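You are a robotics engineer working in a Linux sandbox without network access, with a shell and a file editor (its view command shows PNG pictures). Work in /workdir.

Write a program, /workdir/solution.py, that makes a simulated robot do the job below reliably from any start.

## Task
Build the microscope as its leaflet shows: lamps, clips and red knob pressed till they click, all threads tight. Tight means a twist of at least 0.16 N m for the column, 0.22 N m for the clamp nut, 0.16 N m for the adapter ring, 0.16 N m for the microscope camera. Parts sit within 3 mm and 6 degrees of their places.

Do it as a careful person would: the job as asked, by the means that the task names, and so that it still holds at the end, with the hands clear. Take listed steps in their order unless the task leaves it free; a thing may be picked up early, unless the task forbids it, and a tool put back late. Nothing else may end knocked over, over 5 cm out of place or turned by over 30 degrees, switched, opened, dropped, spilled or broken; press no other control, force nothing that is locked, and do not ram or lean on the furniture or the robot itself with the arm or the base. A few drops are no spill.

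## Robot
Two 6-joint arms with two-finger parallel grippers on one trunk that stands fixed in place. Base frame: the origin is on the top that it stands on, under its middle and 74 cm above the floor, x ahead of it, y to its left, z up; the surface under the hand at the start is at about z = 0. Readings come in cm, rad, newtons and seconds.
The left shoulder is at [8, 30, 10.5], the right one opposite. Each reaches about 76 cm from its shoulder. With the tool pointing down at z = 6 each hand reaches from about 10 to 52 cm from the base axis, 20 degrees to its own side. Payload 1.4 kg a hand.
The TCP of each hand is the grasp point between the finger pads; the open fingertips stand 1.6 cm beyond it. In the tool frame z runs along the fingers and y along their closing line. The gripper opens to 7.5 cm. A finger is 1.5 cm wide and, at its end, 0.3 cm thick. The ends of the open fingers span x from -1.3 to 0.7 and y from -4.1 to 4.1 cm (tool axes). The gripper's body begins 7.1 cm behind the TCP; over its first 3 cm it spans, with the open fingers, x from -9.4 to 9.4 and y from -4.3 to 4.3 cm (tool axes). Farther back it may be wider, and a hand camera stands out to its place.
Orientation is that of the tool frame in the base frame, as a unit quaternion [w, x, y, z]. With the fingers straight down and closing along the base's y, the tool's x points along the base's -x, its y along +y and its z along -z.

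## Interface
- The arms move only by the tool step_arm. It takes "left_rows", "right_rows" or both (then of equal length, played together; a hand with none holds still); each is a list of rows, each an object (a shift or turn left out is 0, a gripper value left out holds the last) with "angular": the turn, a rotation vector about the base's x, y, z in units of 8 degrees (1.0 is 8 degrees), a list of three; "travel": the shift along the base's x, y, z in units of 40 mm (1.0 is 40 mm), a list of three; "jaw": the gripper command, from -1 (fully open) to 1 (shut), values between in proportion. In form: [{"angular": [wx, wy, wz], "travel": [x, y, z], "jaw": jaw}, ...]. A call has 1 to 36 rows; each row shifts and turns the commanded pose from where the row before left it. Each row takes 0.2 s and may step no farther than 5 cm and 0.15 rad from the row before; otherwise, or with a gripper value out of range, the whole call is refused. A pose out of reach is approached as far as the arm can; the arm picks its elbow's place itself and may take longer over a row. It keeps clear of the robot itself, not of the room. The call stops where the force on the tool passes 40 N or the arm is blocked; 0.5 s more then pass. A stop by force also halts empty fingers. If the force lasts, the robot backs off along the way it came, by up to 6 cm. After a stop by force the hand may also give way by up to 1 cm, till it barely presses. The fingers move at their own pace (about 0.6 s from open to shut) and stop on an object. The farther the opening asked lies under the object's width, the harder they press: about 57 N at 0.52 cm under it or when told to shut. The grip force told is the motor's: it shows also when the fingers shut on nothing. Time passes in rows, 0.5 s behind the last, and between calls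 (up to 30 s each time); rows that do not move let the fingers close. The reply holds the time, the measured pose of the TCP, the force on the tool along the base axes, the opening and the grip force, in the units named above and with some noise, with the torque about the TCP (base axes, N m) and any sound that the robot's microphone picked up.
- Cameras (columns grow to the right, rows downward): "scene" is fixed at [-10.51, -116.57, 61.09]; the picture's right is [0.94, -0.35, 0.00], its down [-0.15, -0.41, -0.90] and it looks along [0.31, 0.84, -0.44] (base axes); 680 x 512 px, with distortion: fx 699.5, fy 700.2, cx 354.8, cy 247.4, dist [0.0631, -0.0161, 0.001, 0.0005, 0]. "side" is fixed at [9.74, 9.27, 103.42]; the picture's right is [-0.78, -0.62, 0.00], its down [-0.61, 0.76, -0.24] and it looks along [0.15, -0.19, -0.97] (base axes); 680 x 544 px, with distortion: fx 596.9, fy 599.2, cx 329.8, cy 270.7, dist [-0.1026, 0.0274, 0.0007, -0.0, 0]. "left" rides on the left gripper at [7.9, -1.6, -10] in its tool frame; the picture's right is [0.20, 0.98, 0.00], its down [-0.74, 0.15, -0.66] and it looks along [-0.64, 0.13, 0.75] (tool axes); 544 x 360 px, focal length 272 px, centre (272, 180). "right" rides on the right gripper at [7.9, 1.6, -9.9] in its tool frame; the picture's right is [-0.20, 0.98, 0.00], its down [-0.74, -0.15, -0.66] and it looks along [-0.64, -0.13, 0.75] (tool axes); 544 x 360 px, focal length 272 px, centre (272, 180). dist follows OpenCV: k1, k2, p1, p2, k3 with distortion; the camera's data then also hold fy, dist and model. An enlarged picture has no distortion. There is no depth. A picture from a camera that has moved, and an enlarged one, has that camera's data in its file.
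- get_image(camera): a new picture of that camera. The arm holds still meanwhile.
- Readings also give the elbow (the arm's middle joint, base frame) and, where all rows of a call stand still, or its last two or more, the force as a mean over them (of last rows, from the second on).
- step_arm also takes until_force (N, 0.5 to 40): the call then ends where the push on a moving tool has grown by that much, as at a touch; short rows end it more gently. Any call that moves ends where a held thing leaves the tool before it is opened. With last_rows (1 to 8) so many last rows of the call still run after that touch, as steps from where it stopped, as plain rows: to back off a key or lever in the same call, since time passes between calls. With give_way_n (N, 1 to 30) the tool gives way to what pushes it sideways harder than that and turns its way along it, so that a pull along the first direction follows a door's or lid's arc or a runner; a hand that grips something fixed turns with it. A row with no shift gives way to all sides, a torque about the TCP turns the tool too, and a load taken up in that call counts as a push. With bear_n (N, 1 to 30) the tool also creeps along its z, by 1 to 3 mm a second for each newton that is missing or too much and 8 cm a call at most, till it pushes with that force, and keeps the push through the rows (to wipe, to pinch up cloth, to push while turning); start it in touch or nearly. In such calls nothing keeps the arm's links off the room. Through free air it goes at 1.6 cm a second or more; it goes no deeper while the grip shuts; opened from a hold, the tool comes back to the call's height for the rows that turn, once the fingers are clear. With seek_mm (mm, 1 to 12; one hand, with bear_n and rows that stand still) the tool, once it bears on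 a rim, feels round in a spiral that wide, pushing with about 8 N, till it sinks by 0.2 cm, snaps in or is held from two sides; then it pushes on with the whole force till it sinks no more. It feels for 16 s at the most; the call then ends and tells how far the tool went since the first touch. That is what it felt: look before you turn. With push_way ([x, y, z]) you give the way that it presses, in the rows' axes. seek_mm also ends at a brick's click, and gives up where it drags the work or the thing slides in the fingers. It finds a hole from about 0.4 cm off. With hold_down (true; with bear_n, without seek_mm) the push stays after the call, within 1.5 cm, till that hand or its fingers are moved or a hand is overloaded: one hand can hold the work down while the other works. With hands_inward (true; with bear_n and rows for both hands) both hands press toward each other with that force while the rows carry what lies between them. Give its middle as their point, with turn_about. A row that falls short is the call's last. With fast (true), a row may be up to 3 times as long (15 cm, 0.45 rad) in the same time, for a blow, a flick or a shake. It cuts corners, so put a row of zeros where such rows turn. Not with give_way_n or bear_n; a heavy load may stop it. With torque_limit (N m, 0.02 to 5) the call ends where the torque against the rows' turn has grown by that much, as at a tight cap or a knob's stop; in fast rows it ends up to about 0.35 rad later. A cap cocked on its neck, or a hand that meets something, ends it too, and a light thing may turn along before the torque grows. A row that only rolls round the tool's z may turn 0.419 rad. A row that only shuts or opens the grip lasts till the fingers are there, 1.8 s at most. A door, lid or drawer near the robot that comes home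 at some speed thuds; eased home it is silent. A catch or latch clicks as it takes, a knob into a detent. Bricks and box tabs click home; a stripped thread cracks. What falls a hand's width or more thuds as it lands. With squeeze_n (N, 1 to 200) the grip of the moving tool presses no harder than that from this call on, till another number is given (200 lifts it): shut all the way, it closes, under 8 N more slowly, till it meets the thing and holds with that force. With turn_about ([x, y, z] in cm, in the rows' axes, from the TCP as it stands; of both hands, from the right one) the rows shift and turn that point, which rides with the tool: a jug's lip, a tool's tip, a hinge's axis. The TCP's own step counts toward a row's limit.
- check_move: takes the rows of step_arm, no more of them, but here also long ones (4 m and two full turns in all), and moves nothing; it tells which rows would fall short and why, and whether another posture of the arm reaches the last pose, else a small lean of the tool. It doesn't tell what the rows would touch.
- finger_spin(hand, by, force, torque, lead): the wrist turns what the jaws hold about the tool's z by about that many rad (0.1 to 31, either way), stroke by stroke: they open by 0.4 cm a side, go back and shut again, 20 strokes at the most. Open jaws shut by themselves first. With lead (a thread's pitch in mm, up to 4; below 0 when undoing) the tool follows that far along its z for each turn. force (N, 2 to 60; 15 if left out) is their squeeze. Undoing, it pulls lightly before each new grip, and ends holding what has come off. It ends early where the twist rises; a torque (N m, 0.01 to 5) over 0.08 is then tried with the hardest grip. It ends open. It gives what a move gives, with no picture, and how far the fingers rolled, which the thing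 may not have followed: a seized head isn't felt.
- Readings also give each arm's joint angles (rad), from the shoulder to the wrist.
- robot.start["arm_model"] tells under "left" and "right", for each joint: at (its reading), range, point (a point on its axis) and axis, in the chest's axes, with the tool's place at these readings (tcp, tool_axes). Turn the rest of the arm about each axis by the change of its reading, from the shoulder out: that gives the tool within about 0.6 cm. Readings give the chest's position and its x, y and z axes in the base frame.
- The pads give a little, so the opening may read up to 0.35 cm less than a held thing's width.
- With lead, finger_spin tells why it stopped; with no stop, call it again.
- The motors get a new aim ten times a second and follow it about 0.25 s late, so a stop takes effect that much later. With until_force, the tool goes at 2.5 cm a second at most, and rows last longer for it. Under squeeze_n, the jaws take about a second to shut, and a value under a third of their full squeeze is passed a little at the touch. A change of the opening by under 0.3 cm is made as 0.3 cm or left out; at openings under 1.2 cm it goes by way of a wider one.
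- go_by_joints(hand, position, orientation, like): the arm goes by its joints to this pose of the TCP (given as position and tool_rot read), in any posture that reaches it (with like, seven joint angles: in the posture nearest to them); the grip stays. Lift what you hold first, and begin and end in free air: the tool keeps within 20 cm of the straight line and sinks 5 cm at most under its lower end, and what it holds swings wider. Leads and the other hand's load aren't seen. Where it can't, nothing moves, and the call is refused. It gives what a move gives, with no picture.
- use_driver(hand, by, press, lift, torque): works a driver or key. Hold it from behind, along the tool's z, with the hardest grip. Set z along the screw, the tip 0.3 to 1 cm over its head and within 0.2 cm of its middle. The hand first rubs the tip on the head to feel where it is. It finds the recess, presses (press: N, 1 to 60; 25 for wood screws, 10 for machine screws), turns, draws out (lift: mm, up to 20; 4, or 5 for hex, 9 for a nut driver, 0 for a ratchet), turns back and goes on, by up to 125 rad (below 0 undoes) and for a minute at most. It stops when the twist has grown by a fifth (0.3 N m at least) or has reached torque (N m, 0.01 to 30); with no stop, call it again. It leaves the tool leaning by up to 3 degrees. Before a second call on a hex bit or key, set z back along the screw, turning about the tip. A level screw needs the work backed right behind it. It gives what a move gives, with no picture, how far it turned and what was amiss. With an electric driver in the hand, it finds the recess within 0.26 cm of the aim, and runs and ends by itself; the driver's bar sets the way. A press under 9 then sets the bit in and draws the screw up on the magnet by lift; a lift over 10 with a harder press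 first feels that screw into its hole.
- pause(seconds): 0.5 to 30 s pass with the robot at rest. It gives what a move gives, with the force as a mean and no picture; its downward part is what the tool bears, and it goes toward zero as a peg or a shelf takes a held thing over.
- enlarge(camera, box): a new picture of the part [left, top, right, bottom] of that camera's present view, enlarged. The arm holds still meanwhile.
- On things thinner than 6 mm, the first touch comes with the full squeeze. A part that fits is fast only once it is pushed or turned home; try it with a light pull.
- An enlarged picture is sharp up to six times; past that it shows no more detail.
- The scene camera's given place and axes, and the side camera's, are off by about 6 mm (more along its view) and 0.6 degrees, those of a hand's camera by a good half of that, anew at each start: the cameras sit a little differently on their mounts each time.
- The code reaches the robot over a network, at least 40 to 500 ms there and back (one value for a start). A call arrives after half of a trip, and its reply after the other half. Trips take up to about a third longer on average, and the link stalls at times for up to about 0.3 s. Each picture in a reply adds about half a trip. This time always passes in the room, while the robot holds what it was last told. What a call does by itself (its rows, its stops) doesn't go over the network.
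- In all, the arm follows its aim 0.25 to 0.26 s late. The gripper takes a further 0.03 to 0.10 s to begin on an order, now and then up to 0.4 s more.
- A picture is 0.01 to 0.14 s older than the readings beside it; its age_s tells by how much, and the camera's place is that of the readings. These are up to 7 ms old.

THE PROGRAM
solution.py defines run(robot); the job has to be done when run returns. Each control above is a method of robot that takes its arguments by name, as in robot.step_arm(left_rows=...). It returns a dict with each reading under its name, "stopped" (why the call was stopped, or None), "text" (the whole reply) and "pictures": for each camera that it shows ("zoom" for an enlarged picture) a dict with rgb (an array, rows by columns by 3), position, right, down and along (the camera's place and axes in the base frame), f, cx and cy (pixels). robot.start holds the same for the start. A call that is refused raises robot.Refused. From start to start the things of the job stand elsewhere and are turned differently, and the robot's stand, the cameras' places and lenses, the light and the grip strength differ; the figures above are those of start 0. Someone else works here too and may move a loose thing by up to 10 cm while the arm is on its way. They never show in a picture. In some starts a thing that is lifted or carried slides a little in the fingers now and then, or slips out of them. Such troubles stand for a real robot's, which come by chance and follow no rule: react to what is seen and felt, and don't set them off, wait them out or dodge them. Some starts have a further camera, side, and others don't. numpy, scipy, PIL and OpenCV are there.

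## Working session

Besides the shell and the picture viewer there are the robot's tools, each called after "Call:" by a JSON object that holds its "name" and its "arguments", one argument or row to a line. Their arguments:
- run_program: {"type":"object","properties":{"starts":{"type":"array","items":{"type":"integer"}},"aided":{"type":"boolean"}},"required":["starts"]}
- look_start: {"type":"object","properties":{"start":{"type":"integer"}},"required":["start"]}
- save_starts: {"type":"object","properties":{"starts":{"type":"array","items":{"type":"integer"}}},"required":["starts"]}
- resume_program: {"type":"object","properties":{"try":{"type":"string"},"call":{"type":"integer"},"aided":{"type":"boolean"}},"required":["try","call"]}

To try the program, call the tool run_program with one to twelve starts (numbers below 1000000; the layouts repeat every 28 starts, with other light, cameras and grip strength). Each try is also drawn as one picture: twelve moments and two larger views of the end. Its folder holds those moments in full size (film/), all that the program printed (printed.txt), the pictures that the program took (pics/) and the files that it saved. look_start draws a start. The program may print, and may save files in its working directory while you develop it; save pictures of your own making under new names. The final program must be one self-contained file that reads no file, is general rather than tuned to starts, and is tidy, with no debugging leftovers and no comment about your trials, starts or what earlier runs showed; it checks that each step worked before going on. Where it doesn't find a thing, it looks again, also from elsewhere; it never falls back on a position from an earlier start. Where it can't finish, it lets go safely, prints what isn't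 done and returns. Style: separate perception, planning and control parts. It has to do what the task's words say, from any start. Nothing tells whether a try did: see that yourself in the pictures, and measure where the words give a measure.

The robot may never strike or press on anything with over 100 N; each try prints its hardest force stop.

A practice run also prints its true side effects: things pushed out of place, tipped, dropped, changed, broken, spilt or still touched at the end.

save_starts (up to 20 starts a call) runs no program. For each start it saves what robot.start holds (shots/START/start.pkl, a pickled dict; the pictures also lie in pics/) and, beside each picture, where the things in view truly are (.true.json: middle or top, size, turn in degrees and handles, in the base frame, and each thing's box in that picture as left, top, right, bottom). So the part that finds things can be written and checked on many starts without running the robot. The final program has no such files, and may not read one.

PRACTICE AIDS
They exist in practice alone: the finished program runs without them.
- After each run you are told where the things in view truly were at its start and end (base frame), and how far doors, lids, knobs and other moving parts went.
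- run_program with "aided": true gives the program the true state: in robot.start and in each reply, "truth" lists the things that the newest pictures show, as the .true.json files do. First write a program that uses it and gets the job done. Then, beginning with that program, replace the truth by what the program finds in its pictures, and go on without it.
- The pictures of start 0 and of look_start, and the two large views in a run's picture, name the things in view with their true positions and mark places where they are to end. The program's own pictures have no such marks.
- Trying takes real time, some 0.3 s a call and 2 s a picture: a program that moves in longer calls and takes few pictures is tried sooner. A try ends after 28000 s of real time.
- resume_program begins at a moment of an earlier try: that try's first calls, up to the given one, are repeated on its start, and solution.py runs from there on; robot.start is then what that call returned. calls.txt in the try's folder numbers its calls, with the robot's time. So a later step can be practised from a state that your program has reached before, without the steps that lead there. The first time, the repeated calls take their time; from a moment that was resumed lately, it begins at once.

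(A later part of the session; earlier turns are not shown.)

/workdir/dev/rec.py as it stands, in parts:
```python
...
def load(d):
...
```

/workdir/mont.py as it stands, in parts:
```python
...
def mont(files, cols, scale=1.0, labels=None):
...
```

```bash
cd /workdir; cat src/c_kit.py src/d_sight.py
```

```text
from b_solids import *

# =====================================================================================
# The kit.  Each part's origin is where its main axis meets its seat; z is up, and
# seen from the front of the microscope x points right and y away.
# =====================================================================================

COLUMN_AT, STAGE_AT, KNOB_AT = (0.0, 7.5), (0.0, -2.5), (5.8, -8.5)
CLIPS_AT, LAMPS_AT = ((-2.2, 1.8), (2.2, 1.8)), ((-5.8, 4.2), (5.8, 4.2))
TRAY_LAMPS, TRAY_CLIPS = ((-7.25, 2.25), (-2.5, 2.25)), ((2.5, 3.25), (7.0, 3.25))
TRAY_WASHER, TRAY_PLATE, TRAY_MONITOR, TRAY_COLUMN = (-6.2, -5.4), (2.0, -7.0), (3.0, 8.4), (-7.2, 8.2)
ARM_LENGTH = 10.0


def strut(a, b, profile, colour):
    """A turned solid from point a to point b, both in the y-z plane."""
    way = np.subtract(b, a)
    return Lathe(profile, colour, a, rot(EX * np.arctan2(-way[1], way[2])))


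def wire(a, b, radius, colour):
    length = np.linalg.norm(np.subtract(b, a))
    return strut(a, b, [(0, 0), (radius, 0), (radius, length), (0, length)], colour)


SHAPES = {
    "base": Shape(
        slab((-8, 8), (-11, 11), (0.4, 2.0), 1.35, WHITE),
        tube(3.05, 3.6, (2.0, 2.33), SLATE, STAGE_AT, 0.11),
        rod(1.7, (2.0, 2.6), STEEL, COLUMN_AT, 0.05), rod(0.5, (2.6, 4.03), STEEL, COLUMN_AT, 0.1),
        rod(0.78, (2.0, 2.3), STEEL, KNOB_AT), rod(0.3, (2.3, 3.35), STEEL, KNOB_AT, 0.12),
        *[tube(0.33, 0.8, (2.0, 3.22), BLACK, at, 0.12) for at in LAMPS_AT],
        *[tube(0.22, 0.56, (2.0, 2.95), STEEL, at, 0.12) for at in CLIPS_AT]),
    "tray": Shape(
        slab((-9.5, 9.5), (-10, 10), (0, 0.6), 0.3, WOOD),
        *[tube(0.35, 0.8, (0.6, 1.9), WOOD, at) for at in TRAY_LAMPS],
        *[tube(0.25, 0.59, (0.6, 1.6), WOOD, at) for at in TRAY_CLIPS],
        rod(1.05, (0.6, 1.5), WOOD, TRAY_WASHER), rod(2.1, (0.6, 1.5), WOOD, TRAY_PLATE)),
    "knob": Shape(rod(1.11, (0, 1.67), RED, bevel=0.14)),
    "plate": Shape(rod(2.99, (0, 0.56), BLACK)),
    "clip": Shape(
        rod(0.57, (0, 1.25), STEEL, bevel=0.13), rod(0.2, (-0.7, 0), STEEL),
        Hull([(x, y, z + dz) for x in (-0.36, 0.36) for y, z in ((-0.4, 0.16), (-4.22, -0.17)) for dz in (-0.05, 0)],
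             STEEL)),
    "lamp": Shape(
        rod(0.75, (0, 2.32), BLACK), rod(0.3, (-1.0, 0), BRASS), rod(0.27, (2.32, 4.65), BLACK),
        wire((0, 0, 4.65), (0, -0.28, 5.05), 0.27, BLACK), wire((0, -0.28, 5.05), (0, -1.04, 5.34), 0.27, BLACK),
        Lathe([(0, 0), (0.5, 0), (0.75, 0.25), (0.75, 1.95), (0, 1.95)], BLACK, (0, -1.04, 5.34),
              rot(EX * 120.1 * DEG), paint={3: WHITE})),
    "column": Shape(Lathe([(0, 0), (1.41, 0), (1.41, 4.97), (1.0, 4.97), (1.0, 18.0), (0.77, 18.27), (0.39, 18.27),
                           (0.39, 19.88), (0.29, 19.98), (0, 19.98)], STEEL)),
    "collar": Shape(tube(1.05, 1.78, (0, 1.18), BLUE)),
    "lamp bracket": Shape(
        tube(1.04, 1.7, (0, 1.96), SLATE), box((-1.0, 1.0), (-6.8, -1.4), (0, 1.12), SLATE),
        Lathe([(2.28, 0), (3.3, 0), (3.3, 0.95), (3.0, 0.95), (2.86, 0.78), (2.86, 0.28), (2.28, 0.28), (2.28, 0)],
              SLATE, (0, -ARM_LENGTH, 0))),
    "spacer": Shape(tube(1.04, 1.5, (0, 4.47), BLACK)),
    "ring light": Shape(Lathe([(1.5, 0), (2.8, 0), (2.8, 2.19), (2.5, 2.19), (2.1, 2.19), (1.8, 2.19), (1.5, 1.88),
                               (1.5, 0)], WHITE, paint={3: BLACK})),
    "focus arm": Shape(
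        tube(1.04, 1.8, (0, 3.96), WHITE), box((-1.48, 1.48), (-7.75, -1.55), (0, 2.93), WHITE),
        tube(1.94, 2.6, (0, 2.96), WHITE, (0, -ARM_LENGTH), 0.17),
        *[Lathe([(0, 1.48), (1.31, 1.48), (1.31, 2.65), (1.16, 2.8), (0, 2.8)], BLACK, (0, -4.5, 1.48),
                rot(EY * s * np.pi / 2)) for s in (-1, 1)]),
    "screen bracket": Shape(
        tube(1.04, 1.7, (0, 1.56), BLACK), box((1.3, 15.43), (-1.15, 1.15), (0, 0.66), BLACK),
        *[box((3.5, 15.43), y, (0.66, 1.76), BLACK) for y in ((-1.15, -0.74), (0.74, 1.15))],
        *[box(x, (-1.15, 1.15), (0.66, 1.76), BLACK) for x in ((3.5, 3.92), (15.02, 15.43))]),
    "washer": Shape(tube(0.45, 1.5, (0, 0.28), BRASS)),
    "nut": Shape(Lathe([(0, 0), (1.19, 0), (1.19, 0.8), (1.8, 0.8), (1.8, 2.08), (1.6, 2.28), (0, 2.28)], BLACK)),
    "lens": Shape(Lathe([(0, 0), (1.5, 0), (1.5, 1.0), (1.9, 1.42), (1.9, 1.86), (1.9, 2.08), (1.9, 5.97), (2.2, 5.97),
                         (2.2, 6.48), (1.71, 6.48), (1.71, 8.89), (1.21, 8.89), (1.21, 9.34), (1.09, 9.46),
                         (0.9, 9.46), (0, 9.46)], BLACK,
                        paint={4: BRASS, 6: STEEL, 7: STEEL, 8: STEEL, 11: STEEL, 12: STEEL, 13: STEEL})),
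    "adapter": Shape(Lathe([(0, 0), (1.8, 0), (1.8, 1.78), (1.21, 1.78), (1.21, 2.23), (1.09, 2.35), (0.9, 2.35),
                            (0, 2.35)], STEEL, paint={6: BLACK})),
    "camera": Shape(
        rod(1.58, (0, 0.95), BLACK), slab((-2.32, 2.32), (-2.32, 2.32), (0.95, 4.18), 0.3, BLUE),
        *[box((-1.7, 1.7), (0.6 * k - 0.11, 0.6 * k + 0.11), (4.18, 4.2), BLACK) for k in np.arange(-2.5, 3)]),
    "monitor": Shape(box((-5.45, 5.45), (-0.7, 0.7), (0, 7.15), STEEL),
                     box((-4.98, 4.98), (-0.72, -0.7), (1.75, 6.75), BLACK)),
}
from c_kit import *

# =====================================================================================
# Perception, part 1: pictures, and shapes fitted to their edges.
# =====================================================================================


class View:
    """One picture and the camera's place when it was taken."""

    def __init__(self, picture, camera=None):
        self.rgb = picture["rgb"]
        self.f, self.centre = float(picture["f"]), np.array([picture["cx"], picture["cy"]]) - 0.5
        if "dist" in picture:
            k = np.array([[self.f, 0, self.centre[0]], [0, picture["fy"], self.centre[1]], [0, 0, 1]])
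            self.rgb = cv2.undistort(self.rgb, k, np.array(picture["dist"], float), None, k * [[1], [1], [1]] - np.diag([0, k[1, 1] - self.f, 0]))
        self.told = pose(picture["position"], Rotation.from_matrix(
            np.array([picture["right"], picture["down"], picture["along"]]).T).as_matrix())
        self.camera = self.told if camera is None else camera
        self.size = np.array(self.rgb.shape[1::-1])
        self.tone = cv2.GaussianBlur(np.log(self.rgb.astype(np.float32) + 25), (0, 0), 0.8)
        self.level = cv2.GaussianBlur(self.rgb.astype(np.float32) / 255, (0, 0), 0.7)
        self.hidden_by = []

    def project(self, points):
        c = apply(inv(self.camera), points)
        return self.centre + self.f * c[..., :2] / np.maximum(c[..., 2:], 1e-3)

    def rays(self, pixels):
        return unit(np.c_[(pixels - self.centre) / self.f, np.ones(len(pixels))]) @ self.camera[:3, :3].T

    def inside(self, pixels, margin=2):
        return ((pixels > margin) & (pixels < self.size - 1 - margin)).all(-1)

    def sample(self, pixels, image=None):
        image = self.tone if image is None else image
        flat = pixels.reshape(-1, 2).astype(np.float32)
        padded = np.vstack([flat, np.zeros((-len(flat) % 1024 or 1024, 2), np.float32)]).reshape(-1, 1024, 2)
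        values = cv2.remap(image, padded, None, cv2.INTER_LINEAR, borderMode=cv2.BORDER_REPLICATE)
        return values.reshape(padded.size // 2, -1)[:len(flat)].reshape(*pixels.shape[:-1], -1)


class Outline:
    """The edges of a shape that should show in a view, with the colour step expected at each."""

    def __init__(self, view, shape, place, around=(), spacing=4.0, most=500):
        eye = view.camera[:3, 3]
        scale = max(np.linalg.norm(apply(place, shape.middle) - eye), 5.0) / view.f
        points, tangents = shape.edges(place, eye, spacing * scale)
        world = apply(place, points)
        pixels = view.project(world)
        keep = np.flatnonzero(view.inside(pixels, 4))
        keep = keep[np.linspace(0, len(keep) - 1, min(len(keep), 3 * most)).astype(int)]
        points, tangents, world, pixels = points[keep], tangents[keep], world[keep], pixels[keep]
        along = unit(view.project(world + 0.01 * tangents @ place[:3, :3].T) - pixels)
        normals = along[:, ::-1] * (1, -1)
        probes = np.vstack([pixels + k * normals for k in (0, -1.2, 1.2, -2.6, 2.6)])
        things = [(shape, place), *around, *view.hidden_by]
        length, which, colour = (a.reshape(5, len(points), *a.shape[1:]) for a in cast(things, eye, view.rays(probes)))
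        depth = np.linalg.norm(world - eye, axis=1)
        covered = (which[1:] > 0) & (length[1:] < depth - 0.15)
        seen = (length[0] > depth - 0.06 - 2 * scale) & ~covered.any(0)
        tone = np.log(colour + 25)
        step = tone[2] - tone[1]
        steady = (np.abs(tone[3] - tone[1]).max(1) < 0.12) & (np.abs(tone[4] - tone[2]).max(1) < 0.12)
        free = (which[1] < 0) | (which[2] < 0)
        own = np.where((which[1] < 0)[:, None], colour[2], colour[1])
        dark = own.max(1) < 90
        step[free] = np.where(dark[free, None], np.where(which[1, free] < 0, -0.5, 0.5)[:, None], 0)
        jump = np.abs(np.minimum(length[1], 1e3) - np.minimum(length[2], 1e3)) > 0.6 + 12 * scale
        strength = np.linalg.norm(step, axis=1)
        keep = np.flatnonzero(seen & steady & (free & (which[1] != which[2]) | (strength > 0.2) | jump & (strength > 0.1)))
        keep = keep[np.linspace(0, len(keep) - 1, min(len(keep), most)).astype(int)]
        self.view, self.points, self.normals = view, points[keep], normals[keep]
        self.step = np.where((strength[keep] > 0.45)[:, None], unit(step[keep]), 0)

    def response(self, pixels):
        """How well the picture shows each edge at these pixels (..., edge, 2)."""
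        n = self.normals
        change = self.view.sample(pixels + 0.8 * n) - self.view.sample(pixels - 0.8 * n)
        return np.where(self.step.any(1), np.maximum((change * self.step).sum(-1), 0), np.linalg.norm(change, axis=-1))

    def match(self, pixels, span):
        """For each edge the offset along its normal of the likeliest step in the picture (nan if none)."""
        offsets = np.arange(-span - 1, span + 1.01, 0.5)
        spots = pixels + offsets[:, None, None] * self.normals
        along = self.normals[:, ::-1] * (1, -1)
        change = sum(self.view.sample(spots + k * along + 0.8 * self.normals, self.view.level)
                     - self.view.sample(spots + k * along - 0.8 * self.normals, self.view.level) for k in (-1, 0, 1)) / 3
        r = np.where(self.step.any(1), np.maximum((change * self.step).sum(-1), 0), np.linalg.norm(change, axis=-1))
        peak = (r[1:-1] >= r[:-2]) & (r[1:-1] > r[2:]) & (r[1:-1] > 0.022)
        merit = np.where(peak, np.sqrt(np.minimum(r[1:-1], 0.25)) * np.exp(-0.5 * (offsets[1:-1, None] / (0.6 * span + 0.5)) ** 2), 0)
        best, column = merit.argmax(0) + 1, np.arange(len(pixels))
        a, b, c = r[best - 1, column], r[best, column], r[best + 1, column]
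        found = offsets[best] + 0.25 * (a - c) / np.minimum(a - 2 * b + c, -1e-9)
        return np.where(merit.max(0) > 0, found, np.nan)
```

```bash
cd /workdir; cat dev/rec.py dev/simple.py dev/fitdev.py; cat solution.py; cat t6.py 2>/dev/null || cat dev/t6.py; cat mont.py
```

```text
"""dev only: record every call"""
import pickle, time, numpy as np, cv2, os
class Rec:
    def __init__(s, robot):
        s._r=robot; s.start=robot.start; s.Refused=robot.Refused; s.f=open('rec.pkl','wb'); s.n=0
        os.makedirs('im',exist_ok=True); s._save('start',{},robot.start)
    def _save(s,name,kw,r):
        d=dict(r); d['pictures']={}
        for c,p in r.get('pictures',{}).items():
            p=dict(p); fn=f'im/{s.n:04d}_{c}.jpg'; cv2.imwrite(fn,p.pop('rgb')[:,:,::-1],[cv2.IMWRITE_JPEG_QUALITY,98,cv2.IMWRITE_JPEG_SAMPLING_FACTOR,cv2.IMWRITE_JPEG_SAMPLING_FACTOR_444]); p['file']=fn; d['pictures'][c]=p
        pickle.dump((s.n,name,kw,d),s.f); s.f.flush(); s.n+=1
    def note(s,**kw):
        pickle.dump((s.n,'note',kw,{}),s.f); s.f.flush()
    def __getattr__(s,name):
        f=getattr(s._r,name)
        def g(**kw):
            r=f(**kw); s._save(name,kw,r); return r
        return g
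def load(d):
    out=[]
    with open(d+'/rec.pkl','rb') as f:
        while True:
            try: e=pickle.load(f)
            except EOFError: break
            for p in e[3].get('pictures',{}).values(): p['file']=d+'/'+p['file']
            out.append(e)
    return out
def pic(p):
    p=dict(p); p['rgb']=cv2.imread(p['file'])[:,:,::-1].copy(); return p
import sys
sys.path.insert(0,'/workdir/src'); sys.path.insert(0,'/workdir/dev')
from a_geometry import *
from rec import *
np.set_printoptions(suppress=True,precision=3,linewidth=200)
def read(r,h):
    q=r[h+'_tool_rot']; return pose(r[h+'_position'],Rotation.from_quat([*q[1:],q[0]]).as_matrix())
def joints(r,h): return np.delete(r[h+'_joint angles'],2)
def rows_between(a,b,step=2.5,turn=0.1):
    d,an=gap(a,b); n=max(1,int(np.ceil(max(d/step,an/turn))))
    w=rotvec(b[:3,:3]@a[:3,:3].T)/n/(8*DEG); t=(b[:3,3]-a[:3,3])/n/4
    return [{'travel':t.tolist(),'angular':w.tolist()} for _ in range(n)]
class M:
    def __init__(s,robot):
        s.r=robot; s.last={h:robot.start for h in SIDE}
    def at(s,h): return read(s.last[h],h)
    def rows(s,h,rows,**kw):
        r=s.r.step_arm(**{h+'_rows':rows},**kw); s.last[h]=r
        if r['stopped']: print('STOP',r['stopped'])
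        return r
    def go(s,h,*Ts,**kw):
        rows=[]; a=s.at(h)
        for T in Ts:
            assert joint_room(joints_for(h,T))>0.0,(T,joints_for(h,T))
            rows+=rows_between(a,T); a=T
        while rows: r=s.rows(h,rows[:36],**kw); rows=rows[36:]
        return r
def err(a,b): return np.r_[a[:3,3]-b[:3,3],rotvec(a[:3,:3]@b[:3,:3].T)/DEG]
import sys; sys.path.insert(0,'/workdir/dev'); sys.path.insert(0,'/workdir')
from simple import *
from d_sight import *
from mont import mont
def twist(x): return pose(x[:3],rot(x[3:]))
def shift_search(o,place,R,step=1.5):
    px=o.view.project(apply(place,o.points)); g=np.arange(-R,R+.1,step); S=np.array([(a,b) for a in g for b in g])
    sc=np.concatenate([np.minimum(o.response(px+s[:,None]),0.3).mean(1) for s in np.array_split(S,1+len(S)//500)])
    return S[sc.argmax()],sc.max()
def fit_cam(v,shape,place,spans=(12,8,5,3,2,2),sig=(1.5,4*DEG),around=(),pivot=None):
    c0=v.camera.copy(); 
    for span in spans:
        o=Outline(v,shape,place,around); W=apply(place,o.points)
        if len(W)<10: return 0,0,None
        px=v.project(W); d=o.match(px,span); ok=np.isfinite(d); tgt=px+np.nan_to_num(d)[:,None]*o.normals
        for it in range(4):
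            px=v.project(W); r=((tgt-px)*o.normals).sum(1); c=v.camera; J=[]
            for k in range(6):
                v.camera=c@twist(np.eye(6)[k]*1e-4); J.append(((v.project(W)-px)*o.normals).sum(1)/1e-4)
            J=np.array(J).T; w=ok/(1+(r/(0.3*span))**2)**2
            e=inv(c0)@c; e=np.r_[e[:3,3],rotvec(e)]; Pr=np.diag(np.repeat(1/np.array(sig)**2,3))
            x=np.linalg.solve(J.T@(J*w[:,None])+Pr,J.T@(w*r)-Pr@e); v.camera=c@twist(x)
    r=((tgt-v.project(W))*o.normals).sum(1)
    return (ok&(abs(r)<1)).mean(),np.median(abs(r[ok])),(o,W,tgt,ok,r)
def draw(v,things,around=(),scale=1,gain=1.0,spacing=4):
    im=cv2.resize((255*(v.rgb[:,:,::-1]/255.)**(1/gain)).astype(np.uint8),None,fx=scale,fy=scale,interpolation=cv2.INTER_CUBIC)
    for i,(sh,pl) in enumerate(things):
        o=Outline(v,sh,pl,[t for j,t in enumerate(things) if j!=i]+list(around),spacing=spacing,most=1500)
        if not len(o.points): continue
        px=v.project(apply(pl,o.points)); d=o.match(px,2)
        for p,e in zip(px,d): cv2.circle(im,tuple((((p+.5)*scale-.5)*16).round().astype(int).tolist()),12,(0,255,0) if abs(e)<1 else (255,0,255),-1,cv2.LINE_AA,4)
    return im
def align(v,shape,place,R=30,around=()):
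    o=Outline(v,shape,place,around,most=150)
    if len(o.points)<10: return 0
    s,sc=shift_search(o,place,R); m=v.project(apply(place,o.points)).mean(0)
    a,b=v.rays(np.array([m+s,m])); v.camera=turned(v.camera,np.cross(a,b),v.camera[:3,3]); return sc
def stitch(ps,point,size,f=None):
    """virtual picture centred on a point, out of zooms of one fixed camera"""
    p0=ps[0]; f=f or p0['f']; Rm=np.array([p0['right'],p0['down'],p0['along']]); c=Rm@(np.array(point)-p0['position'])
    w,h=(int(s*f/c[2]) for s in size); cx,cy=w/2-f*c[0]/c[2],h/2-f*c[1]/c[2]
    out=np.zeros((h,w,3),np.float32); have=np.zeros((h,w),bool); T=[]
    for p in ps:
        k=p['f']/f; Mx=np.array([[k,0,p['cx']-.5-k*(cx-.5)],[0,k,p['cy']-.5-k*(cy-.5)]])
        m=cv2.warpAffine(np.ones(p['rgb'].shape[:2],np.float32),Mx,(w,h),flags=cv2.INTER_LINEAR|cv2.WARP_INVERSE_MAP)>.999
        if m.any(): T.append((m.sum(),m,cv2.warpAffine(p['rgb'],Mx,(w,h),flags=cv2.INTER_CUBIC|cv2.WARP_INVERSE_MAP,borderMode=cv2.BORDER_REPLICATE).astype(np.float32)))
    for _,m,im in sorted(T,key=lambda t:-t[0]):
        ov=m&have; g=out[ov].mean(0)/im[ov].mean(0) if ov.sum()>100 else 1
        out[m&~have]=(im*g)[m&~have]; have|=m
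    return dict(p0,rgb=np.clip(out,0,255).astype(np.uint8),f=f,cx=cx,cy=cy)
import sys, time
sys.path.insert(0,'/workdir/dev')
from simple import *
def proj(p,X):
    Rm=np.array([p['right'],p['down'],p['along']]); c=Rm@(np.array(X)-p['position']); x,y=c[:2]/c[2]
    d=p.get('dist',np.zeros(5)); r2=x*x+y*y; k=1+d[0]*r2+d[1]*r2*r2
    return np.array([p['f']*x*k+p['cx'],p.get('fy',p['f'])*y*k+p['cy']])
def run(robot):
    robot=Rec(robot); m=M(robot); h='left'; p=robot.start['pictures']['scene']
    def shot(jaws=(-1,)):
        for j in jaws:
            m.rows(h,[{'jaw':j}]); m.last[h]=robot.pause(seconds=0.5); T=m.at(h)
            c=proj(p,apply(T,(-1,0,-8))); w=330*np.array([1,512/680]); lo=np.clip(c-w/2,0,(680,512)-w)
            robot.enlarge(camera='scene',box=[int(a) for a in (*lo,*(lo+w))])
            robot.get_image(camera=h)
    m.go(h,shifted(m.at(h),[0,0,3]),pose((38,24,17),tool_turn(0,12*DEG)),pose((32,10,15),tool_turn(-.7,10*DEG)))
    for a in (-2.4,-1.3+0.0,-0.5,0.27,1.0):
        m.go(h,pose((32,10,11.5),tool_turn(a,0))); shot((-1,))
    m.go(h,pose((32,10,11.5),tool_turn(0.27,0))); shot((1,0.5,0,-.5,-1))
    m.go(h,pose((32,10,11.5),tool_turn(-1.3,0))); shot((1,0,-1))
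    m.go(h,pose((33,-2,8),tool_turn(-.3,0)))
    for j in (-1,0,0.6,1):
        m.rows(h,[{'jaw':j}]); m.last[h]=robot.pause(seconds=0.5); robot.enlarge(camera=h,box=[150,100,380,252])
import sys,time,pickle; sys.path.insert(0,'dev')
from shapefit import *
from pm import G
DARK=(50,50,50)
def finger(p):
    g=G(p); xa=g('xa',0.6); zk=g('zk',-0.8); zt=g('zt',1.6); zb=g('zb',-5.6)
    tip=[(xa-g('dx',0.05),0,zt),(xa-p['dx'],g('t0',0.22),zt),(g('xb',-0.55),0,zt),(p['xb'],p['t0'],zt)]
    mid=[(xa,0,zk),(xa,g('t1',0.55),zk),(g('xc',-2.5),0,zk),(p['xc'],g('t1b',0.5),zk)]
    rear=[(g('xr',0.7),g('yi',0.25),zb),(p['xr'],g('t2',2.1),zb),(g('xd',-6.5),p['yi'],zb),(p['xd'],g('t2b',2.0),zb)]
    return Shape(Hull(tip+mid,DARK),Hull(mid+rear,DARK))
L=load('runs/009_start6'); data=[]
for i,e in enumerate(L):
    if e[1]=='pause': r=e[3]
    if e[1]=='get_image' or e[1]=='enlarge' and e[2]['camera']=='left':
        v=View(pic(list(e[3]['pictures'].values())[0])); T=read(r,'left'); data.append((v,r['left_finger_gap'],inv(T)@v.told))
print([d[2][:3,3] for d in data[::5]])
X=data[-1][2]
S=[pickle.load(open(f'shots/{i}/start.pkl','rb')) for i in range(48)]
for h in SIDE:
    Xs=[inv(read(s,h))@View(s['pictures'][h]).told for s in S]; print(h,np.mean([x[:3,3] for x in Xs],0),np.std([x[:3,3] for x in Xs],0),np.mean([x[:3,:3] for x in Xs],0).T.round(4).tolist(),np.std([err(x,Xs[0])[3:] for x in Xs],0))
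    # finger tips in the start pictures
    tips=[]
    for s in S:
        im=s['pictures'][h]['rgb']; tips.append(im.max(2)<75)
    cv2.imwrite(f'v/{h}.png',cv2.resize((np.mean(tips,0)*255).astype(np.uint8)[90:220,150:400],None,fx=3,fy=3,interpolation=cv2.INTER_NEAREST))
cv2.imwrite('v/a.png',mont(['v/left.png','v/right.png'],2))
import sys, cv2, numpy as np
def mont(files, cols, scale=1.0, labels=None):
    ims=[]
    for i,f in enumerate(files):
        im=cv2.imread(f) if isinstance(f,str) else f
        if im is None: im=np.zeros((100,100,3),np.uint8)
        if scale!=1: im=cv2.resize(im,None,fx=scale,fy=scale,interpolation=cv2.INTER_AREA if scale<1 else cv2.INTER_CUBIC)
        im=im.copy()
        lab=labels[i] if labels else (f[-28:] if isinstance(f,str) else str(i))
        cv2.putText(im,lab,(3,14),0,0.45,(0,255,255),1)
        ims.append(im)
    h=max(i.shape[0] for i in ims); w=max(i.shape[1] for i in ims)
    rows=(len(ims)+cols-1)//cols
    out=np.zeros((rows*h,cols*w,3),np.uint8)
    for k,im in enumerate(ims):
        r,c=divmod(k,cols); out[r*h:r*h+im.shape[0],c*w:c*w+im.shape[1]]=im
    return out
if __name__=='__main__':
    cv2.imwrite(sys.argv[1],mont(sys.argv[4:],int(sys.argv[2]),float(sys.argv[3])))
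```

```bash
cd /workdir; python mont.py v/a.png 2 1.0 start0/pics/000_scene.png start0/pics/000_side.png start0/pics/000_left.png start0/pics/000_right.png; cat dev/shapefit.py; ls shots/0 shots/0/pics; cat shots/0/pics/*side.true.json | head -60
```

```text
from fitdev import *
from scipy.spatial import cKDTree
import pm
def shapefit(fn,p,groups,dof,spans=(14,10,7,5,4,3,3),cams=False,sigp=0.15,fixed=()):
    """groups: list of dict(views=[..],place=T,around=[..]); dof: indexes of twist (world frame about the origin of the part)"""
    fn(p); keys=[k for k in p if k not in fixed]; p0=dict(p)
    for span in spans:
        sh=fn(p); shs=[fn(dict(p,**{k:p[k]+1e-4})) for k in keys]; rows=[]; n=len(keys); blocks=[]
        for g in groups:
            g['i']=n; n+=len(dof)
            for v in g['views']:
                v.i=n; n+=6*cams
        A=np.zeros((n,n)); b=np.zeros(n); data=[]
        for g in groups:
            pl=g['place']
            for v in g['views']:
                o=Outline(v,sh,pl,g.get('around',()),most=900)
                if len(o.points)<5: continue
                W=apply(pl,o.points); px=v.project(W); d=o.match(px,span); ok=np.isfinite(d); J=np.zeros((len(W),n))
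                eye=v.camera[:3,3]; sp=4*max(np.linalg.norm(apply(pl,sh.middle)-eye),5)/v.f
                e0=sh.edges(pl,eye,sp)[0]; idx=cKDTree(e0).query(o.points)[1]
                for k,s2 in enumerate(shs):
                    e=s2.edges(pl,eye,sp)[0]; e=e[idx] if len(e)==len(e0) else e[cKDTree(e).query(o.points)[1]]
                    J[:,k]=np.clip(((v.project(apply(pl,e))-px)*o.normals).sum(1)/1e-4,-150,150)
                for j,k in enumerate(dof):
                    J[:,g['i']+j]=((v.project(apply(mv(pl,np.eye(6)[k]*1e-4),o.points))-px)*o.normals).sum(1)/1e-4
                if cams:
                    c=v.camera
                    for k in range(6):
                        v.camera=c@twist(np.eye(6)[k]*1e-4); J[:,v.i+k]=((v.project(W)-px)*o.normals).sum(1)/1e-4
                    v.camera=c
                data.append((J[ok],d[ok]))
        J=np.vstack([a for a,_ in data]); d=np.concatenate([a for _,a in data]); x=np.zeros(n)
        Pr=np.full(n,1.0); Pr[:len(keys)]=4/sigp**2; e=np.zeros(n); e[:len(keys)]=[p[k]-p0[k] for k in keys]
        for g in groups:
            for v in g['views']:
                if cams:
                    t=inv(v.told)@v.camera; e[v.i:v.i+6]=np.r_[t[:3,3],rotvec(t)]; Pr[v.i:v.i+6]=getattr(v,'prior',[4,4,2,3e4,3e4,3e4])
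        for it in range(6):
            w=1/(1+((d-J@x)/(0.3*span))**2)**2; H=J.T@(J*w[:,None])+np.diag(Pr); x=np.linalg.solve(H,J.T@(w*d)-Pr*e)
        for k,key in enumerate(keys): p[key]+=x[k]
        for g in groups:
            t=np.zeros(6); t[dof]=x[g['i']:g['i']+len(dof)]; g['place']=mv(g['place'],t)
            for v in g['views']:
                if cams: v.camera=v.camera@twist(x[v.i:v.i+6])
    sd=np.sqrt(np.diag(np.linalg.inv(H)))*3
    print(fn.__name__,'inl %.2f'%(abs(d-J@x)<1).mean(),' '.join('%s=%.2f%s'%(k,p[k],'?' if sd[i]>0.05 else '') for i,k in enumerate(keys)))
    return fn(p)
def mv(pl,x): return pose(pl[:3,3]+x[:3],rot(x[3:])@pl[:3,:3])
shots/0:
pics
start.pkl

shots/0/pics:
000_left.json
000_left.png
000_left.true.json
000_right.json
000_right.png
000_right.true.json
000_scene.json
000_scene.png
000_scene.true.json
000_side.json
000_side.png
000_side.true.json
{"time_s": 0.0, "things": [{"name": "microscope base", "centre": [37.6, -6.6, 2.0], "size": [16.0, 22.0, 4.0], "yaw": -84.0, "tilt": 0, "foot_top_z": [0.0, 4.0], "box": [187, 177, 334, 310]}, {"name": "stage plate", "centre": [25.7, -41.9, 1.8], "size": [6.0, 6.0, 0.6], "yaw": -75.0, "tilt": 0, "foot_top_z": [1.5, 2.1], "box": [416, 122, 440, 153]}, {"name": "collar", "centre": [12.3, 4.8, 0.6], "size": [3.6, 3.4, 1.2], "yaw": -98.0, "tilt": 0, "foot_top_z": [0.0, 1.2], "box": [322, 373, 343, 395]}, {"name": "lamp bracket", "centre": [28.3, 8.7, 1.0], "size": [6.6, 14.8, 2.0], "yaw": -92.0, "tilt": 0, "foot_top_z": [0.0, 2.0], "box": [210, 309, 283, 379]}, {"name": "ring light", "centre": [44.2, -21.2, 1.1], "size": [5.6, 5.5, 2.2], "yaw": -75.0, "tilt": 0, "foot_top_z": [0.0, 2.2], "box": [269, 144, 300, 178]}, {"name": "spacer tube", "centre": [22.8, 17.0, 2.3], "size": [3.0, 2.9, 4.5],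 "yaw": -99.0, "tilt": 0, "foot_top_z": [0.0, 4.5], "box": [226, 392, 248, 411]}, {"name": "focus arm", "centre": [30.8, -21.0, 2.0], "size": [5.6, 14.3, 4.0], "yaw": -89.0, "tilt": 0, "foot_top_z": [0.0, 4.0], "box": [307, 172, 376, 235]}, {"name": "screen bracket", "centre": [45.6, 17.5, 0.9], "size": [17.1, 3.2, 1.8], "yaw": -104.0, "tilt": 0, "foot_top_z": [0.0, 1.8], "box": [93, 284, 182, 354]}, {"name": "brass washer", "centre": [25.2, -33.6, 1.7], "size": [3.0, 3.0, 0.3], "yaw": -75.0, "tilt": 0, "foot_top_z": [1.5, 1.8], "box": [400, 164, 416, 179]}, {"name": "zoom lens", "centre": [34.6, 21.3, 4.8], "size": [4.4, 4.4, 9.5], "yaw": -89.0, "tilt": 0, "foot_top_z": [0.0, 9.5], "box": [145, 360, 179, 389]}, {"name": "small monitor", "centre": [40.9, -39.0, 4.4], "size": [11.0, 1.4, 7.2], "yaw": -75.0, "tilt": 0, "foot_top_z": [0.8, 8.0], "box": [346, 60, 375, 128]}, {"name": "stage clip", "centre": [34.0, -40.3, 1.9], "size": [1.1, 4.8, 2.0], "yaw": -75.0, "tilt": 0, "foot_top_z": [0.9, 2.9], "box": [382, 109, 404, 125]}, {"name": "spot lamp", "centre": [31.1, -31.0, 4.4], "size": [1.5, 3.8, 6.8], "yaw": -75.0, "tilt": 3, "foot_top_z": [0.9, 7.9], "box": [363, 146, 388, 163]}, {"name": "stage clip", "centre": [35.1, -44.7, 1.9], "size": [1.1, 4.8, 2.0], "yaw": -75.0, "tilt": 0, "foot_top_z": [0.9, 2.9], "box": [389, 89, 412, 106]}, {"name": "spot lamp", "centre": [32.3, -35.6, 4.4], "size": [1.5, 3.8, 6.8], "yaw": -75.0, "tilt": 3, "foot_top_z": [0.9, 7.9], "box": [373, 125, 397, 142]}, {"name": "dimmer knob", "centre": [32.1, 15.3, 0.9], "size": [2.2, 2.2, 1.7], "yaw": -65.0, "tilt": 0, "foot_top_z": [0.0, 1.7], "box": [196, 351, 211, 365]}]}
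```

View /workdir/v/a.png

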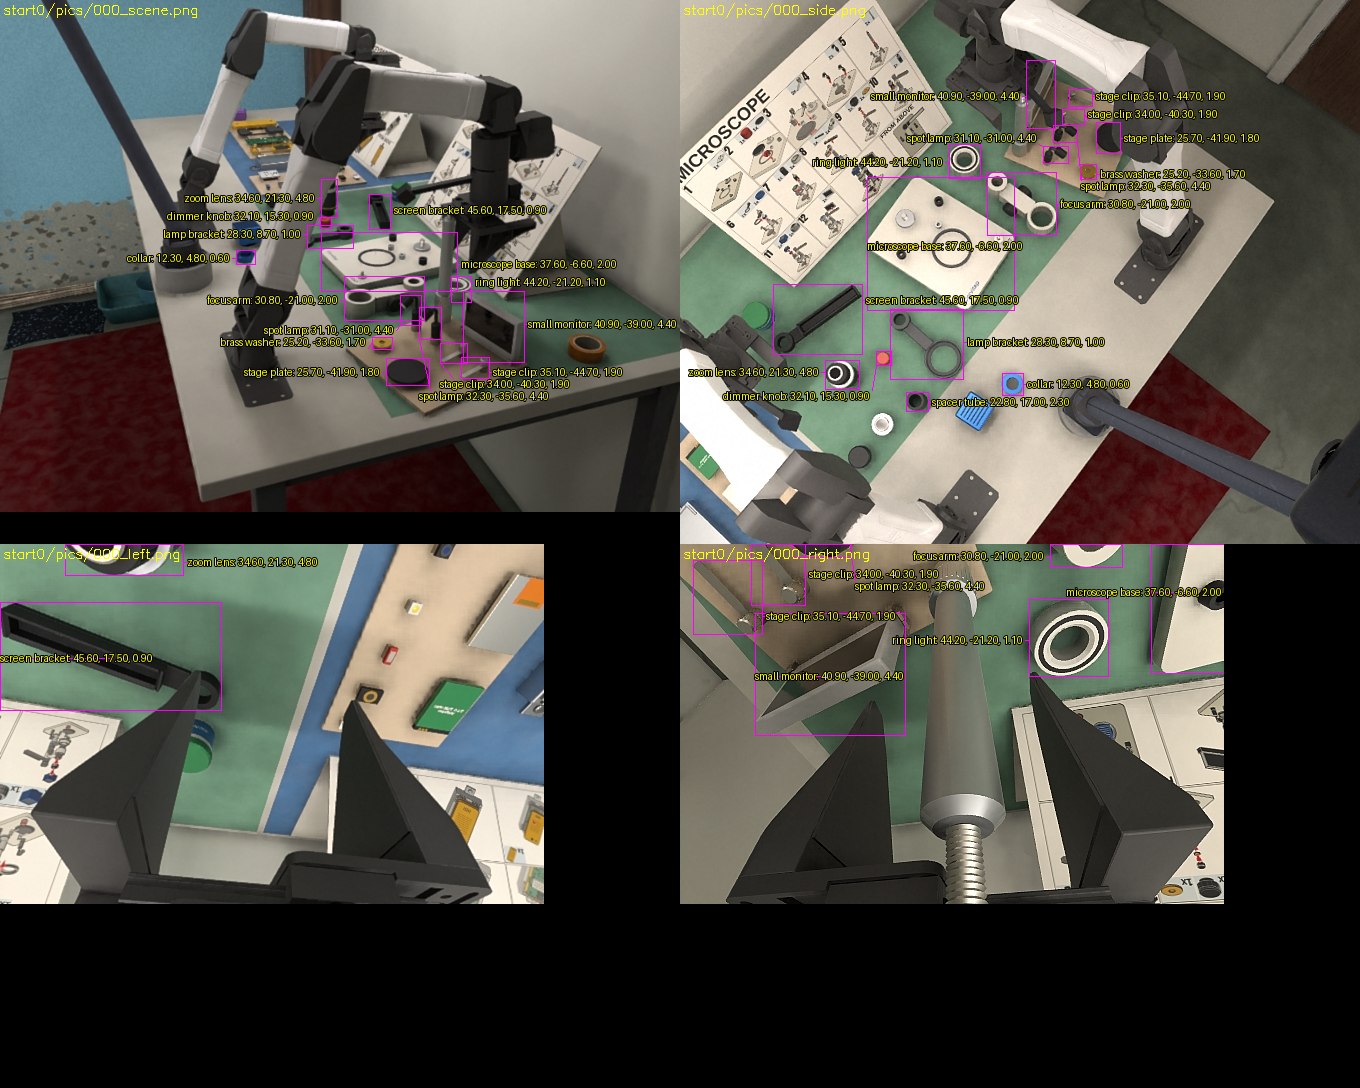

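```bash
cd /workdir; ls runs/009_start6/im | tr '\n' ' '; cat dev/pm.py | head -12; python - <<'E'
import sys; sys.path.insert(0,'dev')
from simple import *
import cv2
from mont import mont
L=load('runs/009_start6'); ims=[]; labs=[]
for e in L:
    if e[1]=='pause': g=e[3]['left_finger_gap']
    if e[1]=='get_image' or e[1]=='enlarge' and e[2]['camera']=='left':
        f=list(e[3]['pictures'].values())[0]['file']; ims.append(f); labs.append(f'{e[0]} {g}')
print(labs)
def br(f):
    im=cv2.imread(f); return (255*(im/255.)**0.55).astype(np.uint8)
sel=[5,7,9,13,14,16]
cv2.imwrite('v/a.png',mont([br(ims[i]) for i in sel],2,1.4,[labs[i] for i in sel]))
E
```

```text
0000_left.jpg 0000_right.jpg 0000_scene.jpg 0000_side.jpg 0005_zoom.jpg 0006_left.jpg 0010_zoom.jpg 0011_left.jpg 0015_zoom.jpg 0016_left.jpg 0020_zoom.jpg 0021_left.jpg 0025_zoom.jpg 0026_left.jpg 0030_zoom.jpg 0031_left.jpg 0034_zoom.jpg 0035_left.jpg 0038_zoom.jpg 0039_left.jpg 0042_zoom.jpg 0043_left.jpg 0046_zoom.jpg 0047_left.jpg 0051_zoom.jpg 0052_left.jpg 0055_zoom.jpg 0056_left.jpg 0059_zoom.jpg 0060_left.jpg 0064_zoom.jpg 0067_zoom.jpg 0070_zoom.jpg 0073_zoom.jpg """dev only: parametric models for measuring"""
import sys; sys.path.insert(0,'/workdir/src')
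from b_solids import *
def G(p): return lambda k,v=None:p.setdefault(k,v)
def base(p):
    g=G(p); top=2.0; cy=g('coly',7.5)
    return Shape(slab((-8,8),(-11,11),(g('bot',0.4),top),g('corner',1.4),WHITE),
       tube(g('rin',3.1),g('rout',3.6),(top,g('ringtop',2.3)),SLATE,(0,g('sty',-2.5)),g('rbev',0.12)),
       rod(g('flr',1.7),(top,g('flz',2.4)),STEEL,(0,cy),0.05), rod(g('studr',0.5),(p['flz'],g('studz',4.0)),STEEL,(0,cy),0.1),
       rod(g('kr',0.8),(top,g('kz',2.2)),STEEL,(g('kx',5.8),g('ky',-8.6))), rod(g('ksr',0.3),(p['kz'],g('ksz',3.3)),STEEL,(p['kx'],p['ky']),0.12),
       *[tube(g('lb',0.3),g('lr',0.8),(top,g('lz',3.2)),BLACK,(s*g('lx',5.8),g('ly',4.3)),g('lbev',0.15)) for s in (-1,1)],
       *[tube(g('cb',0.22),g('cr',0.6),(top,g('cz',2.8)),STEEL,(s*g('cx',2.2),g('cy',1.9)),g('cbev',0.14)) for s in (-1,1)])
['6 7.49', '11 7.49', '16 7.49', '21 7.49', '26 7.49', '31 0.0', '35 1.91', '39 3.7', '43 5.61', '47 7.49', '52 0.0', '56 3.8', '60 7.49', '64 7.49', '67 3.8', '70 1.49', '73 0.0']
```

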